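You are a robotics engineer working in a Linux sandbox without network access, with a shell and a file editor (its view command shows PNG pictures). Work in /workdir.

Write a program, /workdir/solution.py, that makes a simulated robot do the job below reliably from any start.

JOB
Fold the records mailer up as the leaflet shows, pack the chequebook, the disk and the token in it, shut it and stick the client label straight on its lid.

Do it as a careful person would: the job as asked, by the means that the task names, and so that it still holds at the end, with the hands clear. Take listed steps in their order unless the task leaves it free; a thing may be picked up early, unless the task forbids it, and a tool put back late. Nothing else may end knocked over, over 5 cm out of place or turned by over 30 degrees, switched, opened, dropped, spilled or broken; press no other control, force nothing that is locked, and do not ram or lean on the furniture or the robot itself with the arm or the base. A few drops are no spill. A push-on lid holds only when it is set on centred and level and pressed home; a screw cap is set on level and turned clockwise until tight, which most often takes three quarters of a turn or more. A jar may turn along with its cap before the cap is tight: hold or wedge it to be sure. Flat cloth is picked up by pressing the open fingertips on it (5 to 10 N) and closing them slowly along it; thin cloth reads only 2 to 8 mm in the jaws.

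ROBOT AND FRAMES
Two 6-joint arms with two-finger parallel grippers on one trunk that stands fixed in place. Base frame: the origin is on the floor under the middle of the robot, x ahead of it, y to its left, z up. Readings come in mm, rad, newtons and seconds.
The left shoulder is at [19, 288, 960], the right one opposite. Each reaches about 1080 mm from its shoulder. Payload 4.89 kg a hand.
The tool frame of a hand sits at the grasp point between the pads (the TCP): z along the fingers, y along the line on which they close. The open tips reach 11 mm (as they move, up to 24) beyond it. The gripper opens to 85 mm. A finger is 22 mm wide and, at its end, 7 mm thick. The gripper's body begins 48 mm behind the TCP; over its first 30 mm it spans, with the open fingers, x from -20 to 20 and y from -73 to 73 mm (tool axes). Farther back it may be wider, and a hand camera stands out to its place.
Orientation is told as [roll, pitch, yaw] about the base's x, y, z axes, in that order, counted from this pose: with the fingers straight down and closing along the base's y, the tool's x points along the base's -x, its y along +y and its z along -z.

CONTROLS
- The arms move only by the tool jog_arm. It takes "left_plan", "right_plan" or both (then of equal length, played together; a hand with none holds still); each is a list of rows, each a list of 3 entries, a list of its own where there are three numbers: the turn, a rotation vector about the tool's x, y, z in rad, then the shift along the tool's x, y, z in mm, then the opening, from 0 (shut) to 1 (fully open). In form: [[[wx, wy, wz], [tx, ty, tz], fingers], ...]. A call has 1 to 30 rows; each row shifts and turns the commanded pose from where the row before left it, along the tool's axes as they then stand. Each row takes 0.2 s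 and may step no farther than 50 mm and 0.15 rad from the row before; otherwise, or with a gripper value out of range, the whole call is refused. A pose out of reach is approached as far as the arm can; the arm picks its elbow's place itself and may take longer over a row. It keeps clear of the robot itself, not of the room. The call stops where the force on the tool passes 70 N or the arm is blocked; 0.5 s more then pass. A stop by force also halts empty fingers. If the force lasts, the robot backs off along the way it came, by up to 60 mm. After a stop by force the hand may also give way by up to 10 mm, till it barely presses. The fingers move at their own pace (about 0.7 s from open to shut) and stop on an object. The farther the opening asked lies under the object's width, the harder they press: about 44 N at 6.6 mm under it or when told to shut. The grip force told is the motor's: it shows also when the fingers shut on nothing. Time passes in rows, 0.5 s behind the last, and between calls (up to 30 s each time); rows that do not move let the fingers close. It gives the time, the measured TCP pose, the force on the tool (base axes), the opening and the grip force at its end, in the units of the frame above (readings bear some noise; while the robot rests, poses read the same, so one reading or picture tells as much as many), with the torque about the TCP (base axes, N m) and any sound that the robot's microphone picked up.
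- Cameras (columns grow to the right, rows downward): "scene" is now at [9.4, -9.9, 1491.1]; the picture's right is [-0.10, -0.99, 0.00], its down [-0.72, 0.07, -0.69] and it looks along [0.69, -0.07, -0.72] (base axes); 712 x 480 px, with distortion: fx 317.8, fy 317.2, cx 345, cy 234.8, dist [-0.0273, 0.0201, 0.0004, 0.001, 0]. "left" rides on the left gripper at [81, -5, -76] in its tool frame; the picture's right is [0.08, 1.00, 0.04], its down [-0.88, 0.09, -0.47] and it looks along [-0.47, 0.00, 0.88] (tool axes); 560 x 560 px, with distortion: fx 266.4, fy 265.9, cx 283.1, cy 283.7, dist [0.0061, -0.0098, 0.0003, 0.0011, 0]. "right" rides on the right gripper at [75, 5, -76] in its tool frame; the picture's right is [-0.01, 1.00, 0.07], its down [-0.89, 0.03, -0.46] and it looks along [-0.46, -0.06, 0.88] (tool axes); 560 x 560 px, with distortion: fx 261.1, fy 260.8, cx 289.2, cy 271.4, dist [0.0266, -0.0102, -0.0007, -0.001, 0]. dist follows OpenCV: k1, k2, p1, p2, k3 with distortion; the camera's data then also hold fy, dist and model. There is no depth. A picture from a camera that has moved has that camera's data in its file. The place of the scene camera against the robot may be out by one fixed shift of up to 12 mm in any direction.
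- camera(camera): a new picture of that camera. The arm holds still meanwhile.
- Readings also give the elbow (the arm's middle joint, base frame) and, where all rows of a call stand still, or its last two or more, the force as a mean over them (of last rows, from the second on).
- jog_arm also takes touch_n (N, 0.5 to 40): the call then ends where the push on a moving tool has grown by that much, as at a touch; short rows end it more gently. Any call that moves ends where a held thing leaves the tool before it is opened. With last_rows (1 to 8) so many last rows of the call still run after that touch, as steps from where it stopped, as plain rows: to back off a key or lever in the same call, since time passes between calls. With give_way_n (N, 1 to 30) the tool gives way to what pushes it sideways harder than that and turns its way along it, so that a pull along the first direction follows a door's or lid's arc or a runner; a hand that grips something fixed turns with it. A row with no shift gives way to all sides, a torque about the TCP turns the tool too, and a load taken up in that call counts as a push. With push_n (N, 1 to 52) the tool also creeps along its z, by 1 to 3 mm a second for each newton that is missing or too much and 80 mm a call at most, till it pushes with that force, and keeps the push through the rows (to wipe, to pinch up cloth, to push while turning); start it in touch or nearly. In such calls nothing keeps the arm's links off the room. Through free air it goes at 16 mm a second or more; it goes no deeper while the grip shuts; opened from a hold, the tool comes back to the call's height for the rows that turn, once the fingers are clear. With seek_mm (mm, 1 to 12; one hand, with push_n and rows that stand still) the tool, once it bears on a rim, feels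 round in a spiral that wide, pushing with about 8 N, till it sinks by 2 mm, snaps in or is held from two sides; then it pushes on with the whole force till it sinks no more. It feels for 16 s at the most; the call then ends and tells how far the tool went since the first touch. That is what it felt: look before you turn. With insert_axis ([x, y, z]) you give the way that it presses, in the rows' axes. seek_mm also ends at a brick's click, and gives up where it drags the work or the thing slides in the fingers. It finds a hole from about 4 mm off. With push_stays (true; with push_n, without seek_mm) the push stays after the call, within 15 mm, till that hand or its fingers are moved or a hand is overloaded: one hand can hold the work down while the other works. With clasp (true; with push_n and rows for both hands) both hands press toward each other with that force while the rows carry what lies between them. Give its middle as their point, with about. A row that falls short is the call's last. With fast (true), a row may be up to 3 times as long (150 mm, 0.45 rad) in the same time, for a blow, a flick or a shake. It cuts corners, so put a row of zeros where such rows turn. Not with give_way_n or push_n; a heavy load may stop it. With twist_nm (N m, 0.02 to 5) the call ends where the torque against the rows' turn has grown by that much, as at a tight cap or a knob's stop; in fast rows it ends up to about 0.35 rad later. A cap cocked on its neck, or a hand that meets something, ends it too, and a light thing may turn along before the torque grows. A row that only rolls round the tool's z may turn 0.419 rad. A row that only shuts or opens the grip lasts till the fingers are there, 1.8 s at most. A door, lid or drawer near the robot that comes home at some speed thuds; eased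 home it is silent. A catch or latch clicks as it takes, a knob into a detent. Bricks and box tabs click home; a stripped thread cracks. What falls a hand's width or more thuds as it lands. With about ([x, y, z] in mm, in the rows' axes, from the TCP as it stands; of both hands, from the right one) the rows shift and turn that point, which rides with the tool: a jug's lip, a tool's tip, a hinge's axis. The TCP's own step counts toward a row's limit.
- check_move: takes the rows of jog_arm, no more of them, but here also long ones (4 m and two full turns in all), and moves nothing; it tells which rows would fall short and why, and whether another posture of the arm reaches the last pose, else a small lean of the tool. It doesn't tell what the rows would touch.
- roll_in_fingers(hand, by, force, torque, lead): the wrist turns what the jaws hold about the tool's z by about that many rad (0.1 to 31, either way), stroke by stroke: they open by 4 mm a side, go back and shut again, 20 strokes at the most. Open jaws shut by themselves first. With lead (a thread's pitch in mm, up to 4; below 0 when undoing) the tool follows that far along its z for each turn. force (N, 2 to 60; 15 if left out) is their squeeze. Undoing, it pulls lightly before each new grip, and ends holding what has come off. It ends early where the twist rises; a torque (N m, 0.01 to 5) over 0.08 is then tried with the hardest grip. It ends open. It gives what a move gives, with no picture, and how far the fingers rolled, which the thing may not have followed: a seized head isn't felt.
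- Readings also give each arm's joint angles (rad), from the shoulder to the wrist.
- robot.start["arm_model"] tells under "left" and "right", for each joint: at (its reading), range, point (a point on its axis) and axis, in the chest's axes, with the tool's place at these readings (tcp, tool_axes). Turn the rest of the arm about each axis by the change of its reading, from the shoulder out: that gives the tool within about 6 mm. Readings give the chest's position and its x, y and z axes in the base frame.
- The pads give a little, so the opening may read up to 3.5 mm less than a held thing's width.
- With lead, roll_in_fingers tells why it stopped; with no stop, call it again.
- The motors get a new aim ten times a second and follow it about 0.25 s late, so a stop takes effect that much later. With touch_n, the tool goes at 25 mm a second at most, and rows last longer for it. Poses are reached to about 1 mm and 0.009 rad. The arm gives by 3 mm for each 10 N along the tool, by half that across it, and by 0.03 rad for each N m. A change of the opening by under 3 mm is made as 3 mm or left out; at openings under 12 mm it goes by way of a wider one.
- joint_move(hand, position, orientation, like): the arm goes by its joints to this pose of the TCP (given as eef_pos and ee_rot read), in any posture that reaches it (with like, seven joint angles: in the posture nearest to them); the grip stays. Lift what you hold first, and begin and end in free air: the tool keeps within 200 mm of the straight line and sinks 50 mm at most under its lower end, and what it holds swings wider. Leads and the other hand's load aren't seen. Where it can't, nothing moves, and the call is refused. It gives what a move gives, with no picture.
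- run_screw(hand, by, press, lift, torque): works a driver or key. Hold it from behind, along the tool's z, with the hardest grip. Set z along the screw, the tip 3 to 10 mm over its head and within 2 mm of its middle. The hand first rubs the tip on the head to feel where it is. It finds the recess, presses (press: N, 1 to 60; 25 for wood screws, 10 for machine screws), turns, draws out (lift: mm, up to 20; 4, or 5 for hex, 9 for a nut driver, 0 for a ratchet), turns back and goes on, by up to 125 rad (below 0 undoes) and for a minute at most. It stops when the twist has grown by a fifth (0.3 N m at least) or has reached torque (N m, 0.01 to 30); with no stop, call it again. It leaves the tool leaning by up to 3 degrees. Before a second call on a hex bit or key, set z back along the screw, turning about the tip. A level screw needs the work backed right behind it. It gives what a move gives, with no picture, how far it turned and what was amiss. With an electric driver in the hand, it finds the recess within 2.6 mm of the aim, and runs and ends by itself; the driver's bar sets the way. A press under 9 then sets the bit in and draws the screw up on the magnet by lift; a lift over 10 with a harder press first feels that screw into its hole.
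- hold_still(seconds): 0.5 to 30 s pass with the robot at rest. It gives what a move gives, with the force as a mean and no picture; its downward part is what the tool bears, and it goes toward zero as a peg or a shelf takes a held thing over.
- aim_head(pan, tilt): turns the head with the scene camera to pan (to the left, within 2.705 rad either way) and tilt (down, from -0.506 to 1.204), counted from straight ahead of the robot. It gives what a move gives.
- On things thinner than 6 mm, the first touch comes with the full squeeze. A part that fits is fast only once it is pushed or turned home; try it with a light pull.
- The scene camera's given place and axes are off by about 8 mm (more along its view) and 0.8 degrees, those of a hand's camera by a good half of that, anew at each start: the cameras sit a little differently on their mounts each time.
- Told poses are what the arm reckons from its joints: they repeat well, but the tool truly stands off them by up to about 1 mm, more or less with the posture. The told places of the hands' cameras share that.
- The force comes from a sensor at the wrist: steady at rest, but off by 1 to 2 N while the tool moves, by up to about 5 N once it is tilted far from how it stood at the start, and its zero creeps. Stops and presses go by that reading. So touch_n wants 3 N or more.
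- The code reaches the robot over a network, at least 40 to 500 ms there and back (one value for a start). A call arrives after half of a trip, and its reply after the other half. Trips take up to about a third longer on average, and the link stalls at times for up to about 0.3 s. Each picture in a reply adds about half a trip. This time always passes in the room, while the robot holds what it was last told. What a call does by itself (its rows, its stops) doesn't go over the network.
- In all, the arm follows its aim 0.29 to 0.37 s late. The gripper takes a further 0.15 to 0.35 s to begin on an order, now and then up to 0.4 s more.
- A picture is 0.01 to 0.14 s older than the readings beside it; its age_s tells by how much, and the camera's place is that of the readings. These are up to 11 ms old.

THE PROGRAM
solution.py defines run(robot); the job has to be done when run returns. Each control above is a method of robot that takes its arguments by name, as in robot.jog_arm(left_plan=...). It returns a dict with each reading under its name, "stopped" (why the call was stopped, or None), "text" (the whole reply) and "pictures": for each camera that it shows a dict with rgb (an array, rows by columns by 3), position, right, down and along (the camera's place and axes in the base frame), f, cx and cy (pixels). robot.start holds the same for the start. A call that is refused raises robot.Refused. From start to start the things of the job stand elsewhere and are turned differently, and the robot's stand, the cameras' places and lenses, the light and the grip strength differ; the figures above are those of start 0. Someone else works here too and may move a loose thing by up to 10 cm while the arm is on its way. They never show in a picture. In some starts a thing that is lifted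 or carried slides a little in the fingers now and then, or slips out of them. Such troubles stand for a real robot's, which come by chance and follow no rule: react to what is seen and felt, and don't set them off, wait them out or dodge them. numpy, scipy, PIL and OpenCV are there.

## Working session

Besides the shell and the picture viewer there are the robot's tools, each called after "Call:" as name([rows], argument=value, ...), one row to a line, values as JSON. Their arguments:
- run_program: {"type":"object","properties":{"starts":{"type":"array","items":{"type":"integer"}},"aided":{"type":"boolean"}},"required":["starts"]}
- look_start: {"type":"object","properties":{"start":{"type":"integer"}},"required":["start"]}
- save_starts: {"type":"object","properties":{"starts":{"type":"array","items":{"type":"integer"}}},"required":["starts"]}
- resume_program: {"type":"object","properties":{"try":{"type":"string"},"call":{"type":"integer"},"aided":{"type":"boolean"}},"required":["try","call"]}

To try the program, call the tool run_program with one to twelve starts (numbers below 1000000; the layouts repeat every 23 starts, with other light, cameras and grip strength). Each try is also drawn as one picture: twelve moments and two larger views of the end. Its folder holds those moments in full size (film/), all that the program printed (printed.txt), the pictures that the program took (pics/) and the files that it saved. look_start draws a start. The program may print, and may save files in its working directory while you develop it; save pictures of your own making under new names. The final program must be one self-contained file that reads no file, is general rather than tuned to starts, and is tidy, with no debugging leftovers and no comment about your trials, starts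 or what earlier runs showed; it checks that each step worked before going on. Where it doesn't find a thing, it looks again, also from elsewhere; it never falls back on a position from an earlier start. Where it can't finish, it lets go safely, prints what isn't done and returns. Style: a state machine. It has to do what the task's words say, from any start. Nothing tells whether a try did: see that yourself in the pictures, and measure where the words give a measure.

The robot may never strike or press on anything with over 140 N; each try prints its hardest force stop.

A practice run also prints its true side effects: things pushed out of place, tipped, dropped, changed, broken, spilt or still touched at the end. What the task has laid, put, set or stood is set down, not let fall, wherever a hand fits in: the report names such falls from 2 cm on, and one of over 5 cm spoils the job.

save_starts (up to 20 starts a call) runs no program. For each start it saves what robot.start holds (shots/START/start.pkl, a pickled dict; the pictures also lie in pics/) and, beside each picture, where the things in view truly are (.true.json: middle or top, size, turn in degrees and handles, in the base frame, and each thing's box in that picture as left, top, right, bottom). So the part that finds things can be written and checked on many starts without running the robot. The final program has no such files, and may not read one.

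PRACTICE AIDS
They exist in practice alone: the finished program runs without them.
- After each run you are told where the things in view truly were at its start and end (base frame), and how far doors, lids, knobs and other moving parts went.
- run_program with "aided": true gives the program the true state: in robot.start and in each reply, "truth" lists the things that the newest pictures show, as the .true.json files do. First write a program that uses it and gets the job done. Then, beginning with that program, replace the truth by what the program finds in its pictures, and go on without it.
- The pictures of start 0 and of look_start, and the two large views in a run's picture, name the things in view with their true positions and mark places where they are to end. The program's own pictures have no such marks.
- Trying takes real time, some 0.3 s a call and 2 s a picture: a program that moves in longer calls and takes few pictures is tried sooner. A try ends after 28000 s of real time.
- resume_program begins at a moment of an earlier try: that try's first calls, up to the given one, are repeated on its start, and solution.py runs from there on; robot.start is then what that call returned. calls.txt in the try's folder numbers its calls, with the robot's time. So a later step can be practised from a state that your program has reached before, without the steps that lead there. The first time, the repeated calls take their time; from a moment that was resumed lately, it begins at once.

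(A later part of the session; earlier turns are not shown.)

Call:
resume_program(try="005_start12", call=13, aided=true)

```text
start 12: the program ran to its end; ended at 95 s after 19 calls; force stops 0; side effects: records is still touched; picture: runs/006_start12/film.png
truly, at the start (base frame, mm): records mailer middle [778.0, -176.0, 736.0], turned -36.0 degrees; chequebook middle [682.0, 89.0, 743.0], turned -70.0 degrees; records mailer inside top [780.0, -173.0, 738.0], turned -36.0 degrees; disk middle [529.0, 32.0, 743.0], turned -143.0 degrees; token middle [751.0, 164.0, 743.0], turned 28.0 degrees; client label middle [1051.0, -231.0, 805.0], turned -42.0 degrees; records mailer front wall middle [723.0, -251.0, 736.0], turned to 0.0 degrees (shut 90.0, open 0.0); records mailer left front ear middle [632.0, -183.0, 736.0], turned to -0.0 degrees (shut 90.0, open 0.0); records mailer right front ear middle [816.0, -317.0, 736.0], turned to -0.0 degrees (shut 90.0, open 0.0); records mailer left outer wall middle [677.0, -102.0, 736.0], turned to 0.0 degrees (shut 90.0, open 0.0); records mailer right outer wall middle [879.0, -250.0, 736.0], turned to 0.0 degrees (shut 90.0, open 0.0); records mailer left wall top middle [646.0, -80.0, 736.0], turned to -0.0 degrees (shut 90.0, open 0.0); records mailer right wall top middle [910.0, -272.0, 736.0], turned to -0.0 degrees (shut 90.0, open 0.0); records mailer left inner wall middle [616.0, -58.0, 736.0], turned to -0.0 degrees (shut 90.0, open 0.0); records mailer back wall middle [833.0, -100.0, 736.0], turned to -0.0 degrees (shut 90.0, open 0.0); blue desk pad middle [838.0, -101.0, 733.0], turned -42.0 degrees
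truly, at the end (base frame, mm): records mailer middle [780.0, -178.0, 736.0], turned -35.0 degrees; chequebook middle [683.0, 88.0, 743.0], turned -69.0 degrees; records mailer inside top [783.0, -175.0, 738.0], turned -35.0 degrees; disk middle [529.0, 31.0, 743.0], turned -143.0 degrees; token middle [751.0, 163.0, 743.0], turned 28.0 degrees; client label middle [1052.0, -231.0, 805.0], turned -42.0 degrees; records mailer left back ear middle [741.0, -37.0, 736.0], turned to 0.0 degrees (shut 90.0, open 0.0); records mailer back wall middle [835.0, -102.0, 736.0], turned to 0.0 degrees (shut 90.0, open 0.0); records mailer left outer wall middle [678.0, -105.0, 736.0], turned to 0.0 degrees (shut 90.0, open 0.0); blue desk pad middle [839.0, -102.0, 733.0], turned -42.0 degrees; records mailer front wall middle [726.0, -254.0, 737.0], turned to 0.8 degrees (shut 90.0, open 0.0); records mailer left wall top middle [647.0, -83.0, 736.0], turned to -0.0 degrees (shut 90.0, open 0.0); records mailer right front ear middle [820.0, -319.0, 737.0], turned to 0.0 degrees (shut 90.0, open 0.0); records mailer left lid wing middle [802.0, 34.0, 736.0], turned to 0.0 degrees (shut 90.0, open 0.0); records mailer left inner wall middle [617.0, -62.0, 736.0], turned to -0.0 degrees (shut 90.0, open 0.0); records mailer left front ear middle [634.0, -187.0, 737.0], turned to -0.0 degrees (shut 90.0, open 0.0)
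truly, parts that move: records mailer front wall turns from 90 (shut) to 0 (open) degrees: 0 at the start, 0 to 3.8 on the way, 0.8 at the end; records mailer left front ear turns from 90 (shut) to 0 (open) degrees: -0 at the start, -0 to -0 on the way, -0 at the end; records mailer right front ear turns from 90 (shut) to 0 (open) degrees: -0 at the start, -0 to -0 on the way, 0 at the end; records mailer left outer wall turns from 90 (shut) to 0 (open) degrees: 0 at the start, 0 to 0 on the way, 0 at the end; records mailer right outer wall turns from 90 (shut) to 0 (open) degrees: 0 at the start, 0 to 0 on the way, 0 at the end; records mailer left wall top turns from 90 (shut) to 0 (open) degrees: -0 at the start, -0 to -0 on the way, -0 at the end; records mailer right wall top turns from 90 (shut) to 0 (open) degrees: -0 at the start, -0 to -0 on the way, -0 at the end; records mailer left inner wall turns from 90 (shut) to 0 (open) degrees: -0 at the start, -0 to -0 on the way, -0 at the end
31.5 pre right [  40.5 -138.3    0.1] F [ 0.3 -2.9  0.9]  [] M[780.0, -177.0, 736.0] y-36.0 t0 F=-0 B=0 LW=0 LFe=0 RFe=0 
34.0 arc 2 right [  40.7 -138.3    1.8] F [ 0.9 -3.2  0. ]  [] M[780.0, -177.0, 736.0] y-36.0 t0 F=2 B=0 LW=0 LFe=0 RFe=0 L
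36.5 arc 5 right [  40.6 -137.9    5.2] F [ 1.1 -3.3 -0.2]  [] M[780.0, -177.0, 736.0] y-35.0 t0 F=4 B=0 LW=0 LFe=0 RFe=0 L
38.9 arc 10 right [  39.7 -136.3   11.8] F [ 0.  -0.2 -0.1]  [] M[780.0, -177.0, 736.0] y-35.0 t0 F=1 B=0 LW=0 LFe=0 RFe=0 L
41.4 arc 20 right [  39.9 -133.    23.5] F [ 0.1 -0.3 -0.3]  [] M[780.0, -177.0, 736.0] y-35.0 t0 F=1 B=0 LW=0 LFe=0 RFe=0 L
43.8 arc 30 right [  40.  -127.4   33.8] F [-0.3 -0.3 -0.5]  [] M[780.0, -177.0, 736.0] y-35.0 t0 F=1 B=0 LW=0 LFe=0 RFe=0 L
46.3 arc 40 right [  40.2 -121.2   43.3] F [-0.1 -0.6 -0.2]  [] M[780.0, -177.0, 736.0] y-35.0 t0 F=1 B=0 LW=0 LFe=0 RFe=0 L
48.8 arc 50 right [  39.8 -112.8   50.8] F [-0.  -0.5 -0.3]  [] M[780.0, -177.0, 736.0] y-35.0 t0 F=1 B=0 LW=0 LFe=0 RFe=0 L
51.5 away right [  39.8 -117.1   51.2] F [-0.   0.4 -0.2]  [] M[780.0, -177.0, 736.0] y-35.0 t0 F=1 B=0 LW=0 LFe=0 RFe=0 L
53.5 away right [  40.2 -122.8   51. ] F [ 0.1 -0.1 -0.1]  [] M[780.0, -177.0, 736.0] y-35.0 t0 F=1 B=0 LW=0 LFe=0 RFe=0 L
55.6 away right [  39.6 -127.6   51.4] F [ 0.3  0.5 -0.1]  [] M[780.0, -177.0, 736.0] y-35.0 t0 F=1 B=0 LW=0 LFe=0 RFe=0 L
57.8 away right [  40.4 -132.5   51.5] F [0.  0.5 0.2]  [] M[780.0, -177.0, 736.0] y-35.0 t0 F=1 B=0 LW=0 LFe=0 RFe=0 L
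59.8 away right [  39.9 -137.1   51.8] F [-0.1  0.1 -0.2]  [] M[780.0, -177.0, 736.0] y-35.0 t0 F=1 B=0 LW=0 LFe=0 RFe=0 L
61.9 away right [  40.  -143.2   50.9] F [-0.1  0.3 -0.2]  [] M[780.0, -177.0, 736.0] y-35.0 t0 F=1 B=0 LW=0 LFe=0 RFe=0 L
72.8 wait right [  40.  -143.2   50.9] F [-0.1  0.1  0. ]  [] M[780.0, -178.0, 736.0] y-35.0 t0 F=1 B=0 LW=0 LFe=-0 RFe=0 
83.6 wait right [  40.  -143.2   50.9] F [-0.1  0.2 -0.1]  [] M[780.0, -178.0, 736.0] y-35.0 t0 F=1 B=0 LW=0 LFe=-0 RFe=0 
94.5 wait right [  40.  -143.2   50.9] F [-0.3  0.   0. ]  [] M[780.0, -178.0, 736.0] y-35.0 t0 F=1 B=0 LW=0 LFe=-0 RFe=0 
M[780.0, -178.0, 736.0] y-35.0 t0 F=1 B=0 LW=0 LFe=-0 RFe=0 LBe=0 LO=0 LT=-0 LI=-0
```

```bash
cd /workdir && cat > dev/lib1.py <<'EOF'
import json
import numpy as np
import cv2
from scipy.spatial.transform import Rotation as Rot

np.set_printoptions(precision=1, suppress=True, linewidth=200)
DOWN = np.diag([-1.0, 1.0, -1.0])
HANDS = ('left', 'right')

def unit(v):
    v = np.asarray(v, float)
    return v / np.linalg.norm(v)
def pose(R, p):
    T = np.eye(4); T[:3, :3] = R; T[:3, 3] = p
    return T
def shift(*p): return pose(np.eye(3), p)
def rotv(v): return Rot.from_rotvec(np.asarray(v, float)).as_matrix()
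def rz(deg): return rotv([0, 0, np.radians(deg)])
def rx(deg): return rotv([np.radians(deg), 0, 0])
def ry(deg): return rotv([0, np.radians(deg), 0])
def sind(a): return np.sin(np.radians(a))
def cosd(a): return np.cos(np.radians(a))
inv = np.linalg.inv
def axes(z, x):
    z = unit(z); x = np.asarray(x, float); x = unit(x - z * (x @ z))
    return np.column_stack([x, np.cross(z, x), z])
def tool(p, z, x, off=(0, 0, 24)):
    R = axes(z, x); return pose(R, np.array(p, float) - R @ np.array(off, float))
def blend(A, B, s):
    w = Rot.from_matrix(A[:3, :3].T @ B[:3, :3]).as_rotvec()
    return pose(A[:3, :3] @ rotv(w * s), A[:3, 3] + s * (B[:3, 3] - A[:3, 3]))
def apart(A, B):
    return np.linalg.norm(A[:3, 3] - B[:3, 3]), Rot.from_matrix(A[:3, :3].T @ B[:3, :3]).magnitude()

SHORT = {'front wall': 'F', 'back wall': 'B', 'lid': 'Lid', 'tuck flap': 'Tk', 'left lid wing': 'LW', 'right lid wing': 'RW',
         'left front ear': 'LFe', 'right front ear': 'RFe', 'left back ear': 'LBe', 'right back ear': 'RBe',
         'left outer wall': 'LO', 'left wall top': 'LT', 'left inner wall': 'LI', 'right outer wall': 'RO', 'right wall top': 'RT', 'right inner wall': 'RI'}
def truth(r): return {t['name']: t for t in r.get('truth', [])}
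def angles(r, only=None):
    d = truth(r)
    m = d.get('records mailer')
    o = '' if m is None else f"M{[int(c) for c in m['centre']]} y{m['yaw']:.0f} t{m['tilt']} "
    return o + ' '.join(f"{v}={d['records mailer ' + k]['now']:.0f}" for k, v in SHORT.items() if 'records mailer ' + k in d and (abs(d['records mailer ' + k]['now']) > 0.5 if only is None else v in only))
STD = ('time_s', 'left_', 'right_', 'chest', 'head', 'left joints', 'right joints', 'stopped')
def extra(r): return [l for l in r['text'].split('\n') if not l.startswith(STD)]

class Bot:
    def __init__(s, robot, M=None):
        s.r = robot; s.last = robot.start
        if 'left_eef_pos' not in s.last: s.last = robot.hold_still(seconds=0.5)
        s.M = np.eye(4) if M is None else M
        s.grip = {h: float(np.clip(s.last[h + '_finger_gap'] / 85, 0, 1)) for h in HANDS}
        s.cmd = {h: s.T(h) for h in HANDS}
    def T(s, h):
        return pose(Rot.from_euler('xyz', s.last[h + '_ee_rot']).as_matrix() @ DOWN, s.last[h + '_eef_pos'])
    def at(s, h): return inv(s.M) @ s.cmd[h]
    def F(s, h): return s.M[:3, :3].T @ s.last[h + '_contact_force']
    def both(s, paths, mm=45, rad=0.14, still=0, g=None, **kw):
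        if g: s.grip.update(g)
        seq = {h: [s.cmd[h]] for h in paths}
        for k in range(len(next(iter(paths.values())))):
            goal = {h: s.M @ paths[h][k] for h in paths}
            n = max(max(1, int(np.ceil(max(np.array(apart(seq[h][-1], goal[h])) / [mm, rad])))) for h in paths)
            for h in paths:
                A = seq[h][-1]; seq[h] += [blend(A, goal[h], i / n) for i in range(1, n + 1)]
        for h in paths: seq[h] += [seq[h][-1]] * still
        n = len(seq[h]) - 1
        for i in range(0, n, 30):
            plans = {}
            for h in paths:
                rows = []
                for A, B in zip(seq[h][i:i + 30], seq[h][i + 1:i + 31]):
                    D = inv(A) @ B
                    rows.append([Rot.from_matrix(D[:3, :3]).as_rotvec().round(6).tolist(), D[:3, 3].round(4).tolist(), s.grip[h]])
                plans[h + '_plan'] = rows
            s.last = s.r.jog_arm(**plans, **kw)
            for h in paths: s.cmd[h] = seq[h][min(n, i + 30)]
            if s.last['stopped'] or 'push_n' in kw:
                for h in paths: s.cmd[h] = pose(s.cmd[h][:3, :3] if apart(s.cmd[h], s.T(h))[1] < 0.02 else s.T(h)[:3, :3], s.T(h)[:3, 3])
                if s.last['stopped']: break
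        return s.last
    def path(s, h, Ts, g=None, **kw):
        return s.both({h: Ts}, g=None if g is None else {h: g}, **kw)
    def rel(s, h, d, **kw):
        return s.path(h, [shift(*d) @ s.at(h)], **kw)
    def log(s, tag, h, only=None):
        r = s.last
        print(f"{r['time_s']:.0f}", tag, h[0], (inv(s.M) @ s.T(h) @ [0, 0, 24, 1])[:3], 'F', s.F(h), 'g', r[h + '_finger_gap'], (r['stopped'] or '')[11:70], extra(r) or '', angles(r, only))
    def cam(s, *cs):
        for c in cs: r = s.r.camera(camera=c)
        return r
EOF
cat > dev/e4.py <<'EOF'
def run(robot):
    b = Bot(robot, pose(rz(-36), [778, -176, 735]))
    zl = unit([0.5, 0, -1])
    b.path('left', [tool((-50, 50, 120), zl, (-1, 0, 0)), tool((-50, 50, 12), zl, (-1, 0, 0), (11, 0, 11))], g=1); b.log('above', 'left')
    b.rel('left', [0, 0, -20], mm=2, touch_n=4); b.log('touch', 'left')
    b.rel('left', [0, 0, -6], mm=2, still=3); b.log('press', 'left')
    b.path('right', [tool((30, -147, 120), (0, 0, -1), (0, -1, 0)), tool((30, -147, 6), (0, 0, -1), (0, -1, 0))], g=0); b.log('above', 'right')
    b.rel('right', [0, 0, -20], mm=1, touch_n=3); b.log('touch', 'right')
    b.rel('right', [0, 15, 0], mm=1, touch_n=4); b.log('edge', 'right')
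    b.cam('right')
    T0 = b.at('right')
    arc = lambda a, r: shift(0, 68 - r * cosd(a), r * sind(a)) @ T0
    b.path('right', [arc(0, 66.5)] + [arc(a, 66.5 - a / 40) for a in range(0, 31, 3)], still=3); b.log('arc', 'right')
    b.rel('right', [0, -20, 0], still=3); b.log('away', 'right')
    b.last = robot.hold_still(seconds=10); b.log('wait', 'right')
    b.cam('right')
    z = unit([0, 1, -1])
    b.path('right', [tool((30, -150, 40), z, (1, 0, 0)), tool((30, -140, 1), z, (1, 0, 0), (0, 7, 24))]); b.log('scoop', 'right')
EOF
cat dev/lib1.py dev/e4.py > solution.py
```

```text
(no output)
```

Call:
run_program(starts=[12], aided=true)

```text
start 12: the program ran to its end; ended at 40 s after 12 calls; force stops 0; side effects: records back is still touched; picture: runs/007_start12/film.png
truly, at the start (base frame, mm): records mailer middle [778.0, -176.0, 736.0], turned -36.0 degrees; chequebook middle [682.0, 89.0, 743.0], turned -70.0 degrees; records mailer inside top [780.0, -173.0, 738.0], turned -36.0 degrees; disk middle [529.0, 32.0, 743.0], turned -143.0 degrees; token middle [751.0, 164.0, 743.0], turned 28.0 degrees; client label middle [1051.0, -231.0, 805.0], turned -42.0 degrees; records mailer front wall middle [723.0, -251.0, 736.0], turned to 0.0 degrees (shut 90.0, open 0.0); records mailer left front ear middle [632.0, -183.0, 736.0], turned to -0.0 degrees (shut 90.0, open 0.0); records mailer right front ear middle [816.0, -317.0, 736.0], turned to -0.0 degrees (shut 90.0, open 0.0); records mailer left outer wall middle [677.0, -102.0, 736.0], turned to 0.0 degrees (shut 90.0, open 0.0); records mailer right outer wall middle [879.0, -250.0, 736.0], turned to 0.0 degrees (shut 90.0, open 0.0); records mailer left wall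 top middle [646.0, -80.0, 736.0], turned to -0.0 degrees (shut 90.0, open 0.0); records mailer right wall top middle [910.0, -272.0, 736.0], turned to -0.0 degrees (shut 90.0, open 0.0); records mailer left inner wall middle [616.0, -58.0, 736.0], turned to -0.0 degrees (shut 90.0, open 0.0); records mailer back wall middle [833.0, -100.0, 736.0], turned to -0.0 degrees (shut 90.0, open 0.0); blue desk pad middle [838.0, -101.0, 733.0], turned -42.0 degrees
truly, at the end (base frame, mm): records mailer middle [781.0, -170.0, 736.0], turned -36.0 degrees; chequebook middle [682.0, 89.0, 743.0], turned -70.0 degrees; records mailer inside top [783.0, -167.0, 738.0], turned -36.0 degrees; disk middle [529.0, 32.0, 743.0], turned -143.0 degrees; token middle [751.0, 164.0, 743.0], turned 28.0 degrees; client label middle [1051.0, -231.0, 805.0], turned -42.0 degrees; records mailer back wall middle [836.0, -94.0, 736.0], turned to -0.0 degrees (shut 90.0, open 0.0); blue desk pad middle [838.0, -101.0, 733.0], turned -42.0 degrees; records mailer front wall middle [727.0, -246.0, 736.0], turned to 0.0 degrees (shut 90.0, open 0.0); records mailer left back ear middle [742.0, -29.0, 736.0], turned to 0.0 degrees (shut 90.0, open 0.0); records mailer left outer wall middle [679.0, -98.0, 736.0], turned to 0.0 degrees (shut 90.0, open 0.0); records mailer right front ear middle [820.0, -312.0, 736.0], turned to 0.0 degrees (shut 90.0, open 0.0); records mailer left wall top middle [648.0, -76.0, 736.0], turned to -0.0 degrees (shut 90.0, open 0.0); records mailer lid middle [889.0, -20.0, 736.0], turned to 0.0 degrees (shut 90.0, open 0.0); records mailer left front ear middle [635.0, -179.0, 736.0], turned to 0.0 degrees (shut 90.0, open 0.0); records mailer left lid wing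 middle [803.0, 42.0, 736.0], turned to 0.0 degrees (shut 90.0, open 0.0)
truly, parts that move: records mailer front wall turns from 90 (shut) to 0 (open) degrees: 0 at the start, 0 to 0 on the way, 0 at the end; records mailer left front ear turns from 90 (shut) to 0 (open) degrees: -0 at the start, -0 to -0 on the way, 0 at the end; records mailer right front ear turns from 90 (shut) to 0 (open) degrees: -0 at the start, -0 to -0 on the way, 0 at the end; records mailer left outer wall turns from 90 (shut) to 0 (open) degrees: 0 at the start, 0 to 0 on the way, 0 at the end; records mailer right outer wall turns from 90 (shut) to 0 (open) degrees: 0 at the start, 0 to 0 on the way, 0 at the end; records mailer left wall top turns from 90 (shut) to 0 (open) degrees: -0 at the start, -0 to -0 on the way, -0 at the end; records mailer right wall top turns from 90 (shut) to 0 (open) degrees: -0 at the start, -0 to -0 on the way, -0 at the end; records mailer left inner wall turns from 90 (shut) to 0 (open) degrees: -0 at the start, -0 to -0 on the way, -0 at the end
3 above l [-35.   49.5   4.6] F [-0.2 -0.5  0.7] g 85.3   M[778, -176, 736] y-36 t0 
5 touch l [-35.1  49.8  -4. ] F [-0.1 -0.4  1.8] g 85.3 row 7 (left hand): the force on the tool changed by as much  M[778, -176, 736] y-36 t0 
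8 press l [-35.1  49.8  -4.3] F [-3.1 -0.7 10.7] g 85.7   M[778, -176, 736] y-36 t0 
11 above r [  29.4 -147.1    5.8] F [-0.  -0.1  0.4] g 0.0   M[778, -176, 736] y-36 t0 
13 touch r [  29.1 -147.4   -0.3] F [-0.4  0.1  0.8] g 0.0 row 9 (right hand): the force on the tool changed by as muc  M[778, -176, 736] y-36 t0 
18 edge r [  29.3 -133.4   -0.3] F [ 0.1 -0.8  0.2] g 0.0 row 15 (right hand): the force on the tool changed by as mu  M[781, -171, 736] y-36 t0 
22 arc r [  29.8 -123.    32.2] F [-0.3 -0.4 -0.4] g 0.0   M[781, -170, 736] y-36 t0 
24 away r [  29.4 -142.2   32.4] F [ 0.1 -0.1  0.1] g 0.0   M[781, -170, 736] y-36 t0 
35 wait r [  29.4 -142.2   32.4] F [0.1 0.2 0. ] g 0.0   M[781, -170, 736] y-36 t0 
39 scoop r [  30.5 -135.2    5.9] F [ 1.4 -0.6  0. ] g 0.0   M[781, -170, 736] y-36 t0
```

```bash
cd /workdir && cat > dev/e5.py <<'EOF'
def run(robot):
    b = Bot(robot, pose(rz(-36), [778, -176, 735]))
    b.path('right', [tool((0, 40, 120), (0, 0, -1), (0, -1, 0)), tool((0, 40, 8), (0, 0, -1), (0, -1, 0), (0, 0, 11))], g=1); b.log('above', 'right')
    b.rel('right', [0, 0, -20], mm=2, touch_n=3); b.log('touch', 'right')
    b.rel('right', [0, 0, -1.5], still=3); b.log('press', 'right')
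    for i in range(4):
        b.rel('right', [0, -20, 0], mm=10); b.log('drag', 'right')
    b.rel('right', [0, 0, 80]); b.log('up', 'right')
    print(truth(b.last)['blue desk pad'])
    m = truth(b.last)['records mailer']
    b.M = pose(rz(m['yaw']), [*m['centre'][:2], 735])
    z = unit([0, 1, -0.6]); x = (-1, 0, 0)
    b.path('right', [tool((30, -170, 80), z, x), tool((30, -160, -12), z, x), tool((30, -115, -12), z, x)], g=0); b.log('under', 'right')
    b.cam('right')
    pt = lambda a, r=55: tool((30, -59 - r * cosd(a) - 1.5 * sind(a), 1.5 + r * sind(a) - 1.5 * cosd(a)), z, x, (0, 7, 24))
    for a in (10, 20, 40, 60):
        b.path('right', [pt(k) for k in range(0, a + 1, 5)], still=4); b.log(f'at {a}', 'right')
        b.path('right', [pt(k) for k in range(a, -6, -5)], still=3); b.log('rel', 'right')
    b.cam('right', 'scene')
EOF
cat dev/lib1.py dev/e5.py > solution.py
```

```text
(no output)
```

Call:
run_program(starts=[12], aided=true)

```text
start 12: the program ran to its end; ended at 48 s after 20 calls; force stops 1, the hardest at 70 N; side effects: records pad is still touched; picture: runs/008_start12/film.png
truly, at the start (base frame, mm): records mailer middle [778.0, -176.0, 736.0], turned -36.0 degrees; chequebook middle [682.0, 89.0, 743.0], turned -70.0 degrees; records mailer inside top [780.0, -173.0, 738.0], turned -36.0 degrees; disk middle [529.0, 32.0, 743.0], turned -143.0 degrees; token middle [751.0, 164.0, 743.0], turned 28.0 degrees; client label middle [1051.0, -231.0, 805.0], turned -42.0 degrees; records mailer front wall middle [723.0, -251.0, 736.0], turned to 0.0 degrees (shut 90.0, open 0.0); records mailer left front ear middle [632.0, -183.0, 736.0], turned to -0.0 degrees (shut 90.0, open 0.0); records mailer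 right front ear middle [816.0, -317.0, 736.0], turned to -0.0 degrees (shut 90.0, open 0.0); records mailer left outer wall middle [677.0, -102.0, 736.0], turned to 0.0 degrees (shut 90.0, open 0.0); records mailer right outer wall middle [879.0, -250.0, 736.0], turned to 0.0 degrees (shut 90.0, open 0.0); records mailer left wall top middle [646.0, -80.0, 736.0], turned to -0.0 degrees (shut 90.0, open 0.0); records mailer right wall top middle [910.0, -272.0, 736.0], turned to -0.0 degrees (shut 90.0, open 0.0); records mailer left inner wall middle [616.0, -58.0, 736.0], turned to -0.0 degrees (shut 90.0, open 0.0); records mailer back wall middle [833.0, -100.0, 736.0], turned to -0.0 degrees (shut 90.0, open 0.0); blue desk pad middle [838.0, -101.0, 733.0], turned -42.0 degrees
truly, at the end (base frame, mm): records mailer middle [786.0, -171.0, 736.0], turned -37.0 degrees; chequebook middle [696.0, 96.0, 743.0], turned -71.0 degrees; records mailer inside top [789.0, -167.0, 738.0], turned -37.0 degrees; disk middle [542.0, 43.0, 743.0], turned -144.0 degrees; token middle [766.0, 170.0, 743.0], turned 26.0 degrees; client label middle [1059.0, -230.0, 805.0], turned -43.0 degrees; records mailer front wall middle [730.0, -245.0, 736.0], turned to 0.0 degrees (shut 90.0, open 0.0); records mailer right front ear middle [821.0, -313.0, 736.0], turned to 0.0 degrees (shut 90.0, open 0.0); records mailer left front ear middle [640.0, -175.0, 736.0], turned to 0.0 degrees (shut 90.0, open 0.0); records mailer right outer wall middle [886.0, -247.0, 736.0], turned to -0.0 degrees (shut 90.0, open 0.0); records mailer right wall top middle [916.0, -270.0, 736.0], turned to -0.0 degrees (shut 90.0, open 0.0); records mailer left outer wall middle [686.0, -95.0, 736.0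], turned to -0.0 degrees (shut 90.0, open 0.0); records mailer right inner wall middle [946.0, -292.0, 736.0], turned to -0.0 degrees (shut 90.0, open 0.0); records mailer left wall top middle [656.0, -72.0, 736.0], turned to 0.0 degrees (shut 90.0, open 0.0); records mailer back wall middle [843.0, -96.0, 736.0], turned to -0.0 degrees (shut 90.0, open 0.0); blue desk pad middle [848.0, -97.0, 733.0], turned -43.0 degrees
truly, parts that move: records mailer front wall turns from 90 (shut) to 0 (open) degrees: 0 at the start, 0 to 0 on the way, 0 at the end; records mailer left front ear turns from 90 (shut) to 0 (open) degrees: -0 at the start, -0 to -0 on the way, 0 at the end; records mailer right front ear turns from 90 (shut) to 0 (open) degrees: -0 at the start, -0 to -0 on the way, 0 at the end; records mailer left outer wall turns from 90 (shut) to 0 (open) degrees: 0 at the start, 0 to 0 on the way, -0 at the end; records mailer right outer wall turns from 90 (shut) to 0 (open) degrees: 0 at the start, 0 to 0 on the way, -0 at the end; records mailer left wall top turns from 90 (shut) to 0 (open) degrees: -0 at the start, -0 to -0 on the way, 0 at the end; records mailer right wall top turns from 90 (shut) to 0 (open) degrees: -0 at the start, -0 to -0 on the way, -0 at the end; records mailer left inner wall turns from 90 (shut) to 0 (open) degrees: -0 at the start, -0 to -0 on the way, -0 at the end
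3 above r [-0.5 40.3 -5.4] F [-0.3 -0.2  0.2] g 85.3   M[778, -176, 736] y-36 t0 
5 touch r [ -0.2  40.1 -10.3] F [-0.4 -0.2  1.2] g 85.3 row 6 (right hand): the force on the tool changed by as muc  M[778, -176, 736] y-36 t0 
7 press r [ -0.2  40.2 -10.4] F [-0.9 -0.9  4.4] g 85.3   M[778, -176, 736] y-36 t0 
8 drag r [  0.   20.7 -10.4] F [0.3 2.2 3.4] g 85.3   M[778, -176, 736] y-36 t0 
10 drag r [  0.3   0.8 -10.4] F [-0.6  2.2  3.9] g 85.3   M[778, -176, 736] y-36 t0 
12 drag r [ -0.3 -18.8 -10.4] F [-0.5  2.5  3.7] g 85.3   M[778, -176, 736] y-36 t0 
13 drag r [ -0.2 -39.3 -10.4] F [0.  2.4 3.5] g 85.3   M[778, -177, 736] y-36 t0 
15 up r [ -0.2 -40.4  67.1] F [ 0.3 -0.3 -0.1] g 85.3   M[778, -177, 736] y-36 t0 
{'name': 'blue desk pad', 'centre': [838.0, -101.0, 733.0], 'size': [740.0, 470.0, 4.0], 'yaw': -42.0, 'tilt': 0, 'foot_top_z': [731.0, 735.0]}
19 under r [  29.9 -160.2    2.6] F [ 1.7 -0.6 -0.6] g 0.0 row 18 (right hand): the force on the tool passed its limit ['stops so far: 1, the hardest at 70 N'] M[778, -177, 736] y-36 t0 
22 at 10 r [  31.3 -123.8    5.3] F [  1.1 -18.1   5.2] g 0.3  ['stops so far: 1, the hardest at 70 N'] M[786, -171, 736] y-37 t0 
24 rel r [  31.3 -125.1    3.4] F [ -1.6 -20.6  36.2] g 1.7  ['stops so far: 1, the hardest at 70 N'] M[786, -171, 736] y-37 t0 
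27 at 20 r [  29.9 -115.3   12.7] F [ 1.4 -0.4 -1. ] g 0.0  ['stops so far: 1, the hardest at 70 N'] M[786, -171, 736] y-37 t0 
30 rel r [  29.6 -118.5    5.2] F [-3.3 -3.4 39.6] g 2.7  ['stops so far: 1, the hardest at 70 N'] M[786, -171, 736] y-37 t0 
34 at 40 r [  30.2 -105.8   30.1] F [ 1.5 -0.4 -0.9] g 0.0  ['stops so far: 1, the hardest at 70 N'] M[786, -171, 736] y-37 t0 
38 rel r [  30.1 -118.6    5.2] F [-0.5 -2.2 39.1] g 2.7  ['stops so far: 1, the hardest at 70 N'] M[786, -171, 736] y-37 t0 
42 at 60 r [ 30.2 -91.9  42.6] F [ 1.7 -0.8 -0.7] g 0.0  ['stops so far: 1, the hardest at 70 N'] M[786, -171, 736] y-37 t0 
46 rel r [  29.8 -118.4    5.5] F [-3.6 -3.9 39.6] g 2.7  ['stops so far: 1, the hardest at 70 N'] M[786, -171, 736] y-37 t0
```

```bash
cd /workdir && cat > dev/e4.py <<'EOF'
def run(robot):
    b = Bot(robot, pose(rz(-36), [778, -176, 735]))
    zl = unit([0.5, 0, -1])
    b.both({'left': [tool((-60, 0, 120), zl, (-1, 0, 0)), tool((-60, 0, 8), zl, (-1, 0, 0), (11, 0, 11))],
            'right': [tool((30, -147, 120), (0, 0, -1), (0, -1, 0)), tool((30, -147, 6), (0, 0, -1), (0, -1, 0))]}, g=dict(left=1, right=0)); b.log('above', 'left')
    b.rel('left', [0, 0, -20], mm=2, touch_n=4); b.log('touch', 'left')
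    b.rel('left', [0, 0, -6], mm=2); b.log('press', 'left')
    b.rel('right', [0, 0, -20], mm=2, touch_n=3); b.log('touch', 'right'); b.log('', 'left')
    b.rel('right', [0, 15, 0], mm=2, touch_n=3); b.log('edge', 'right'); b.log('', 'left')
    b.cmd['left'] = b.T('left')
    b.rel('left', [0, 0, 0], still=4, push_n=10, push_stays=True); b.log('push', 'left')
    T0 = b.at('right')
    arc = lambda a, r: shift(0, 68 - r * cosd(a), r * sind(a)) @ T0
    b.path('right', [arc(0, 66.5)] + [arc(a, 66.5 - a / 40) for a in range(0, 31, 5)], still=2); b.log('arc', 'right'); b.log('', 'left')
    b.rel('right', [0, -20, 0]); b.log('away', 'right')
    b.last = robot.hold_still(seconds=3); b.log('wait', 'right')
    b.cam('right')
EOF
cat dev/lib1.py dev/e4.py > solution.py
```

```text
(no output)
```

Call:
run_program(starts=[12], aided=true)

```text
start 12: the program ran to its end; ended at 22 s after 10 calls; force stops 0; side effects: records is still touched; picture: runs/009_start12/film.png
truly, at the start (base frame, mm): records mailer middle [778.0, -176.0, 736.0], turned -36.0 degrees; chequebook middle [682.0, 89.0, 743.0], turned -70.0 degrees; records mailer inside top [780.0, -173.0, 738.0], turned -36.0 degrees; disk middle [529.0, 32.0, 743.0], turned -143.0 degrees; token middle [751.0, 164.0, 743.0], turned 28.0 degrees; client label middle [1051.0, -231.0, 805.0], turned -42.0 degrees; records mailer front wall middle [723.0, -251.0, 736.0], turned to 0.0 degrees (shut 90.0, open 0.0); records mailer left front ear middle [632.0, -183.0, 736.0], turned to -0.0 degrees (shut 90.0, open 0.0); records mailer right front ear middle [816.0, -317.0, 736.0], turned to -0.0 degrees (shut 90.0, open 0.0); records mailer left outer wall middle [677.0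, -102.0, 736.0], turned to 0.0 degrees (shut 90.0, open 0.0); records mailer right outer wall middle [879.0, -250.0, 736.0], turned to 0.0 degrees (shut 90.0, open 0.0); records mailer left wall top middle [646.0, -80.0, 736.0], turned to -0.0 degrees (shut 90.0, open 0.0); records mailer right wall top middle [910.0, -272.0, 736.0], turned to -0.0 degrees (shut 90.0, open 0.0); records mailer left inner wall middle [616.0, -58.0, 736.0], turned to -0.0 degrees (shut 90.0, open 0.0); records mailer back wall middle [833.0, -100.0, 736.0], turned to -0.0 degrees (shut 90.0, open 0.0); blue desk pad middle [838.0, -101.0, 733.0], turned -42.0 degrees
truly, at the end (base frame, mm): records mailer middle [782.0, -171.0, 736.0], turned -35.0 degrees; chequebook middle [682.0, 88.0, 743.0], turned -70.0 degrees; records mailer inside top [785.0, -168.0, 738.0], turned -35.0 degrees; disk middle [529.0, 32.0, 743.0], turned -143.0 degrees; token middle [751.0, 164.0, 743.0], turned 28.0 degrees; client label middle [1051.0, -231.0, 805.0], turned -42.0 degrees; records mailer left outer wall middle [680.0, -99.0, 736.0], turned to 0.0 degrees (shut 90.0, open 0.0); records mailer front wall middle [729.0, -248.0, 736.0], turned to 0.0 degrees (shut 90.0, open 0.0); records mailer left front ear middle [636.0, -181.0, 736.0], turned to 0.0 degrees (shut 90.0, open 0.0); records mailer left wall top middle [649.0, -77.0, 736.0], turned to -0.0 degrees (shut 90.0, open 0.0); blue desk pad middle [838.0, -102.0, 733.0], turned -42.0 degrees; records mailer back wall middle [836.0, -95.0, 736.0], turned to -0.0 degrees (shut 90.0, open 0.0); records mailer left back ear middle [742.0, -31.0, 736.0], turned to 0.0 degrees (shut 90.0, open 0.0); records mailer right front ear middle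 [822.0, -312.0, 736.0], turned to 0.0 degrees (shut 90.0, open 0.0); records mailer left inner wall middle [618.0, -56.0, 736.0], turned to -0.0 degrees (shut 90.0, open 0.0); records mailer right outer wall middle [885.0, -244.0, 736.0], turned to -0.0 degrees (shut 90.0, open 0.0)
truly, parts that move: records mailer front wall turns from 90 (shut) to 0 (open) degrees: 0 at the start, 0 to 0 on the way, 0 at the end; records mailer left front ear turns from 90 (shut) to 0 (open) degrees: -0 at the start, -0 to -0 on the way, 0 at the end; records mailer right front ear turns from 90 (shut) to 0 (open) degrees: -0 at the start, -0 to -0 on the way, 0 at the end; records mailer left outer wall turns from 90 (shut) to 0 (open) degrees: 0 at the start, 0 to 0 on the way, 0 at the end; records mailer right outer wall turns from 90 (shut) to 0 (open) degrees: 0 at the start, 0 to 0 on the way, -0 at the end; records mailer left wall top turns from 90 (shut) to 0 (open) degrees: -0 at the start, -0 to -0 on the way, -0 at the end; records mailer right wall top turns from 90 (shut) to 0 (open) degrees: -0 at the start, -0 to -0 on the way, -0 at the end; records mailer left inner wall turns from 90 (shut) to 0 (open) degrees: -0 at the start, -0 to -0 on the way, -0 at the end
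3 above l [-45.1  -0.1   0.3] F [-0.4 -0.4  0.7] g 85.3   M[778, -176, 736] y-36 t0 
5 touch l [-45.    0.1  -3.8] F [-0.1 -1.1  1.9] g 85.3 row 6 (left hand): the force on the tool changed by as much  M[778, -176, 736] y-36 t0 
7 press l [-45.    0.2  -4.2] F [-2.8 -0.7 11. ] g 85.7   M[778, -176, 736] y-36 t0 
9 touch r [  29.2 -147.6   -0.3] F [ 0.1 -0.   0.5] g 0.0 row 5 (right hand): the force on the tool changed by as muc  M[778, -176, 736] y-36 t0 
9  l [-45.    0.1  -3.9] F [ 0.3 -1.3  2.3] g 85.3 row 5 (right hand): the force on the tool changed by as muc  M[778, -176, 736] y-36 t0 
11 edge r [  29.7 -133.2    0. ] F [ 0.2 -2.   0.2] g 0.0   M[780, -171, 736] y-35 t0 
11  l [-45.2   0.2  -3.8] F [-0.6 -0.7  1.9] g 85.3   M[780, -171, 736] y-35 t0 
13 push l [-44.2  -0.   -4.2] F [-4.6 -0.4  8.2] g 85.7   M[781, -171, 736] y-35 t0 
16 arc r [  29.4 -121.    32.8] F [-0.  -0.3  0. ] g 0.0   M[782, -171, 736] y-35 t0 
16  l [-43.1   0.1  -4.2] F [-4.6 -0.1  8.3] g 85.7   M[782, -171, 736] y-35 t0 
18 away r [  29.2 -141.3   32.5] F [-0.6  0.1  0.1] g 0.0   M[782, -171, 736] y-35 t0 
22 wait r [  29.2 -141.5   32.4] F [-0.2  0.3  0. ] g 0.0   M[782, -171, 736] y-35 t0
```

```bash
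cd /workdir && cat > dev/e6.py <<'EOF'
def run(robot):
    b = Bot(robot, pose(rz(-36), [778, -176, 735]))
    b.rel('left', [0, 0, 0], still=6, push_n=12, push_stays=True, insert_axis=(b.cmd['left'][:3, :3].T @ [0, 0, -1]).tolist()); b.log('push', 'left')
    b.rel('right', [0, 15, 0], mm=2, touch_n=3); b.log('edge', 'right'); b.log('', 'left')
    T0 = b.at('right')
    arc = lambda a, r: shift(0, 68 - r * cosd(a), r * sind(a)) @ T0
    b.path('right', [arc(0, 66)]); b.log('pre', 'right')
    b.path('right', [arc(a, 66 - a / 20) for a in range(5, 31, 5)], still=2); b.log('arc', 'right'); b.log('', 'left')
    b.rel('right', [0, -25, 0]); b.log('away', 'right')
    b.last = robot.hold_still(seconds=3); b.log('wait', 'right')
    z = unit([0, 1, -1]); x = (-1, 0, 0)
    if truth(b.last)['records mailer front wall']['now'] < 5: return
    b.path('right', [tool((30, -150, 40), z, x), tool((30, -140, 1), z, x, (0, -7, 24)), tool((30, -125, 1), z, x, (0, -7, 24))]); b.log('scoop', 'right')
    pt = lambda a, r=58: tool((30, -59 - r * cosd(a) - 1.5 * sind(a), 1.5 + r * sind(a) - 1.5 * cosd(a)), z, x, (0, 7, 24))
    for a in (20, 40, 60, 80):
        b.path('right', [pt(k) for k in range(20, a + 1, 10)], still=4); b.log(f'at {a}', 'right')
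        b.path('right', [pt(k) for k in range(a, 19, -10)] + [pt(12, 70)], still=1); b.log('rel', 'right')
EOF
cat dev/lib1.py dev/e6.py > solution.py; python3 -c "
exec(open('dev/lib1.py').read()); print(axes([0,1,-1],[-1,0,0]))"
```

```text
[[-1.   0.   0. ]
 [ 0.   0.7  0.7]
 [ 0.   0.7 -0.7]]
```

Call:
resume_program(try="009_start12", call=4, aided=true)

```text
start 12: the program ran to its end; ended at 22 s after 6 calls; force stops 0; side effects: records is still touched; picture: runs/010_start12/film.png
truly, at the start (base frame, mm): records mailer middle [778.0, -176.0, 736.0], turned -36.0 degrees; chequebook middle [682.0, 89.0, 743.0], turned -70.0 degrees; records mailer inside top [780.0, -173.0, 738.0], turned -36.0 degrees; disk middle [529.0, 32.0, 743.0], turned -143.0 degrees; token middle [751.0, 164.0, 743.0], turned 28.0 degrees; client label middle [1051.0, -231.0, 805.0], turned -42.0 degrees; records mailer front wall middle [723.0, -251.0, 736.0], turned to 0.0 degrees (shut 90.0, open 0.0); records mailer left front ear middle [632.0, -183.0, 736.0], turned to -0.0 degrees (shut 90.0, open 0.0); records mailer right front ear middle [816.0, -317.0, 736.0], turned to -0.0 degrees (shut 90.0, open 0.0); records mailer left outer wall middle [677.0, -102.0, 736.0], turned to 0.0 degrees (shut 90.0, open 0.0); records mailer right outer wall middle [879.0, -250.0, 736.0], turned to 0.0 degrees (shut 90.0, open 0.0); records mailer left wall top middle [646.0, -80.0, 736.0], turned to -0.0 degrees (shut 90.0, open 0.0); records mailer right wall top middle [910.0, -272.0, 736.0], turned to -0.0 degrees (shut 90.0, open 0.0); records mailer left inner wall middle [616.0, -58.0, 736.0], turned to -0.0 degrees (shut 90.0, open 0.0);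 records mailer back wall middle [833.0, -100.0, 736.0], turned to -0.0 degrees (shut 90.0, open 0.0); blue desk pad middle [838.0, -101.0, 733.0], turned -42.0 degrees
truly, at the end (base frame, mm): records mailer middle [778.0, -176.0, 736.0], turned -36.0 degrees; chequebook middle [682.0, 88.0, 743.0], turned -70.0 degrees; records mailer inside top [780.0, -173.0, 738.0], turned -36.0 degrees; disk middle [529.0, 32.0, 743.0], turned -143.0 degrees; token middle [751.0, 164.0, 743.0], turned 28.0 degrees; client label middle [1051.0, -231.0, 805.0], turned -42.0 degrees; records mailer left outer wall middle [677.0, -102.0, 736.0], turned to 0.0 degrees (shut 90.0, open 0.0); records mailer front wall middle [723.0, -251.0, 736.0], turned to 0.0 degrees (shut 90.0, open 0.0); records mailer left wall top middle [646.0, -80.0, 736.0], turned to -0.0 degrees (shut 90.0, open 0.0); records mailer left front ear middle [632.0, -183.0, 736.0], turned to 0.0 degrees (shut 90.0, open 0.0); records mailer back wall middle [833.0, -100.0, 736.0], turned to 0.0 degrees (shut 90.0, open 0.0); records mailer left back ear middle [740.0, -34.0, 736.0], turned to 0.0 degrees (shut 90.0, open 0.0); blue desk pad middle [838.0, -101.0, 733.0], turned -42.0 degrees; records mailer right front ear middle [816.0, -317.0, 736.0], turned to -0.0 degrees (shut 90.0, open 0.0); records mailer left inner wall middle [616.0, -58.0, 736.0], turned to -0.0 degrees (shut 90.0, open 0.0); records mailer right outer wall middle [879.0, -250.0, 736.0], turned to -0.0 degrees (shut 90.0, open 0.0)
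truly, parts that move: records mailer front wall turns from 90 (shut) to 0 (open) degrees: 0 at the start, 0 to 0 on the way, 0 at the end; records mailer left front ear turns from 90 (shut) to 0 (open) degrees: -0 at the start, -0 to -0 on the way, 0 at the end; records mailer right front ear turns from 90 (shut) to 0 (open) degrees: -0 at the start, -0 to -0 on the way, -0 at the end; records mailer left outer wall turns from 90 (shut) to 0 (open) degrees: 0 at the start, 0 to 0 on the way, 0 at the end; records mailer right outer wall turns from 90 (shut) to 0 (open) degrees: 0 at the start, 0 to 0 on the way, -0 at the end; records mailer left wall top turns from 90 (shut) to 0 (open) degrees: -0 at the start, -0 to -0 on the way, -0 at the end; records mailer right wall top turns from 90 (shut) to 0 (open) degrees: -0 at the start, -0 to -0 on the way, -0 at the end; records mailer left inner wall turns from 90 (shut) to 0 (open) degrees: -0 at the start, -0 to -0 on the way, -0 at the end
11 push l [-45.1  -0.   -4.4] F [-2.1 -1.2 11.7] g 85.7   M[778, -176, 736] y-36 t0 
13 edge r [  29.2 -147.5    0. ] F [-0.4 -0.2  0.1] g 0.0 row 2 (right hand): the force on the tool changed by as muc  M[778, -176, 736] y-36 t0 
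13  l [-45.1  -0.   -4.4] F [-2.1 -0.7 11.9] g 85.7 row 2 (right hand): the force on the tool changed by as muc  M[778, -176, 736] y-36 t0 
14 pre r [  29.  -145.5   -0.3] F [-0.1 -0.4  0.1] g 0.0   M[778, -176, 736] y-36 t0 
16 arc r [  29.1 -135.4   31.7] F [ 0.1 -0.7 -0.2] g 0.0   M[778, -176, 736] y-36 t0 
16  l [-45.   -0.1  -4.4] F [-2.  -1.1 12. ] g 85.7   M[778, -176, 736] y-36 t0 
18 away r [  29.1 -160.5   31.8] F [ 0.1 -0.1  0. ] g 0.0   M[778, -176, 736] y-36 t0 
22 wait r [  29.2 -160.6   31.8] F [-0.4  0.2  0.1] g 0.0   M[778, -176, 736] y-36 t0
```

```bash
cd /workdir && cat > dev/e6.py <<'EOF'
def run(robot):
    b = Bot(robot, pose(rz(-36), [778, -176, 735]))
    b.rel('left', [0, 0, 0], still=6, push_n=12, push_stays=True, insert_axis=(b.cmd['left'][:3, :3].T @ [0, 0, -1]).tolist()); b.log('push', 'left')
    S = shift(0, 0, 0.9) @ b.at('right')
    for top in (30, 45, 60):
        b.path('right', [shift(0, 0, 5) @ S, S]); b.log('clear', 'right')
        b.rel('right', [0, 25, 0], mm=2, touch_n=3); b.log('edge', 'right'); b.log('', 'left')
        T0 = b.at('right')
        arc = lambda a, r: shift(0, 68 - r * cosd(a), r * sind(a)) @ T0
        b.path('right', [arc(0, 66)]); b.log('pre', 'right')
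        b.path('right', [arc(a, 66 - a / 20) for a in range(5, top + 1, 5)], still=2); b.log('arc', 'right'); b.log('', 'left')
        b.rel('right', [0, -50, 0]); b.log('away', 'right')
        b.last = robot.hold_still(seconds=3); b.log('wait', 'right')
        if truth(b.last)['records mailer front wall']['now'] > 7: break
    else: return
    z = unit([0, 1, -1]); x = (-1, 0, 0)
    b.path('right', [tool((30, -150, 40), z, x), tool((30, -140, 1), z, x, (0, -7, 24)), tool((30, -125, 1), z, x, (0, -7, 24))]); b.log('scoop', 'right')
    pt = lambda a, r=58: tool((30, -59 - r * cosd(a) - 1.5 * sind(a), 1.5 + r * sind(a) - 1.5 * cosd(a)), z, x, (0, 7 if a < 135 else 0, 24))
    for a in (20, 40, 60, 80, 100, 120):
        b.path('right', [pt(k) for k in range(20, a + 1, 10)], still=4); b.log(f'at {a}', 'right')
        b.path('right', [pt(k) for k in range(a, 19, -20)] + [pt(12, 70)], still=1); b.log('rel', 'right')
    for i in range(3):
        b.last = robot.hold_still(seconds=10); b.log('wait', 'right')
    b.cam('left')
EOF
cat dev/lib1.py dev/e6.py > solution.py
```

```text
(no output)
```

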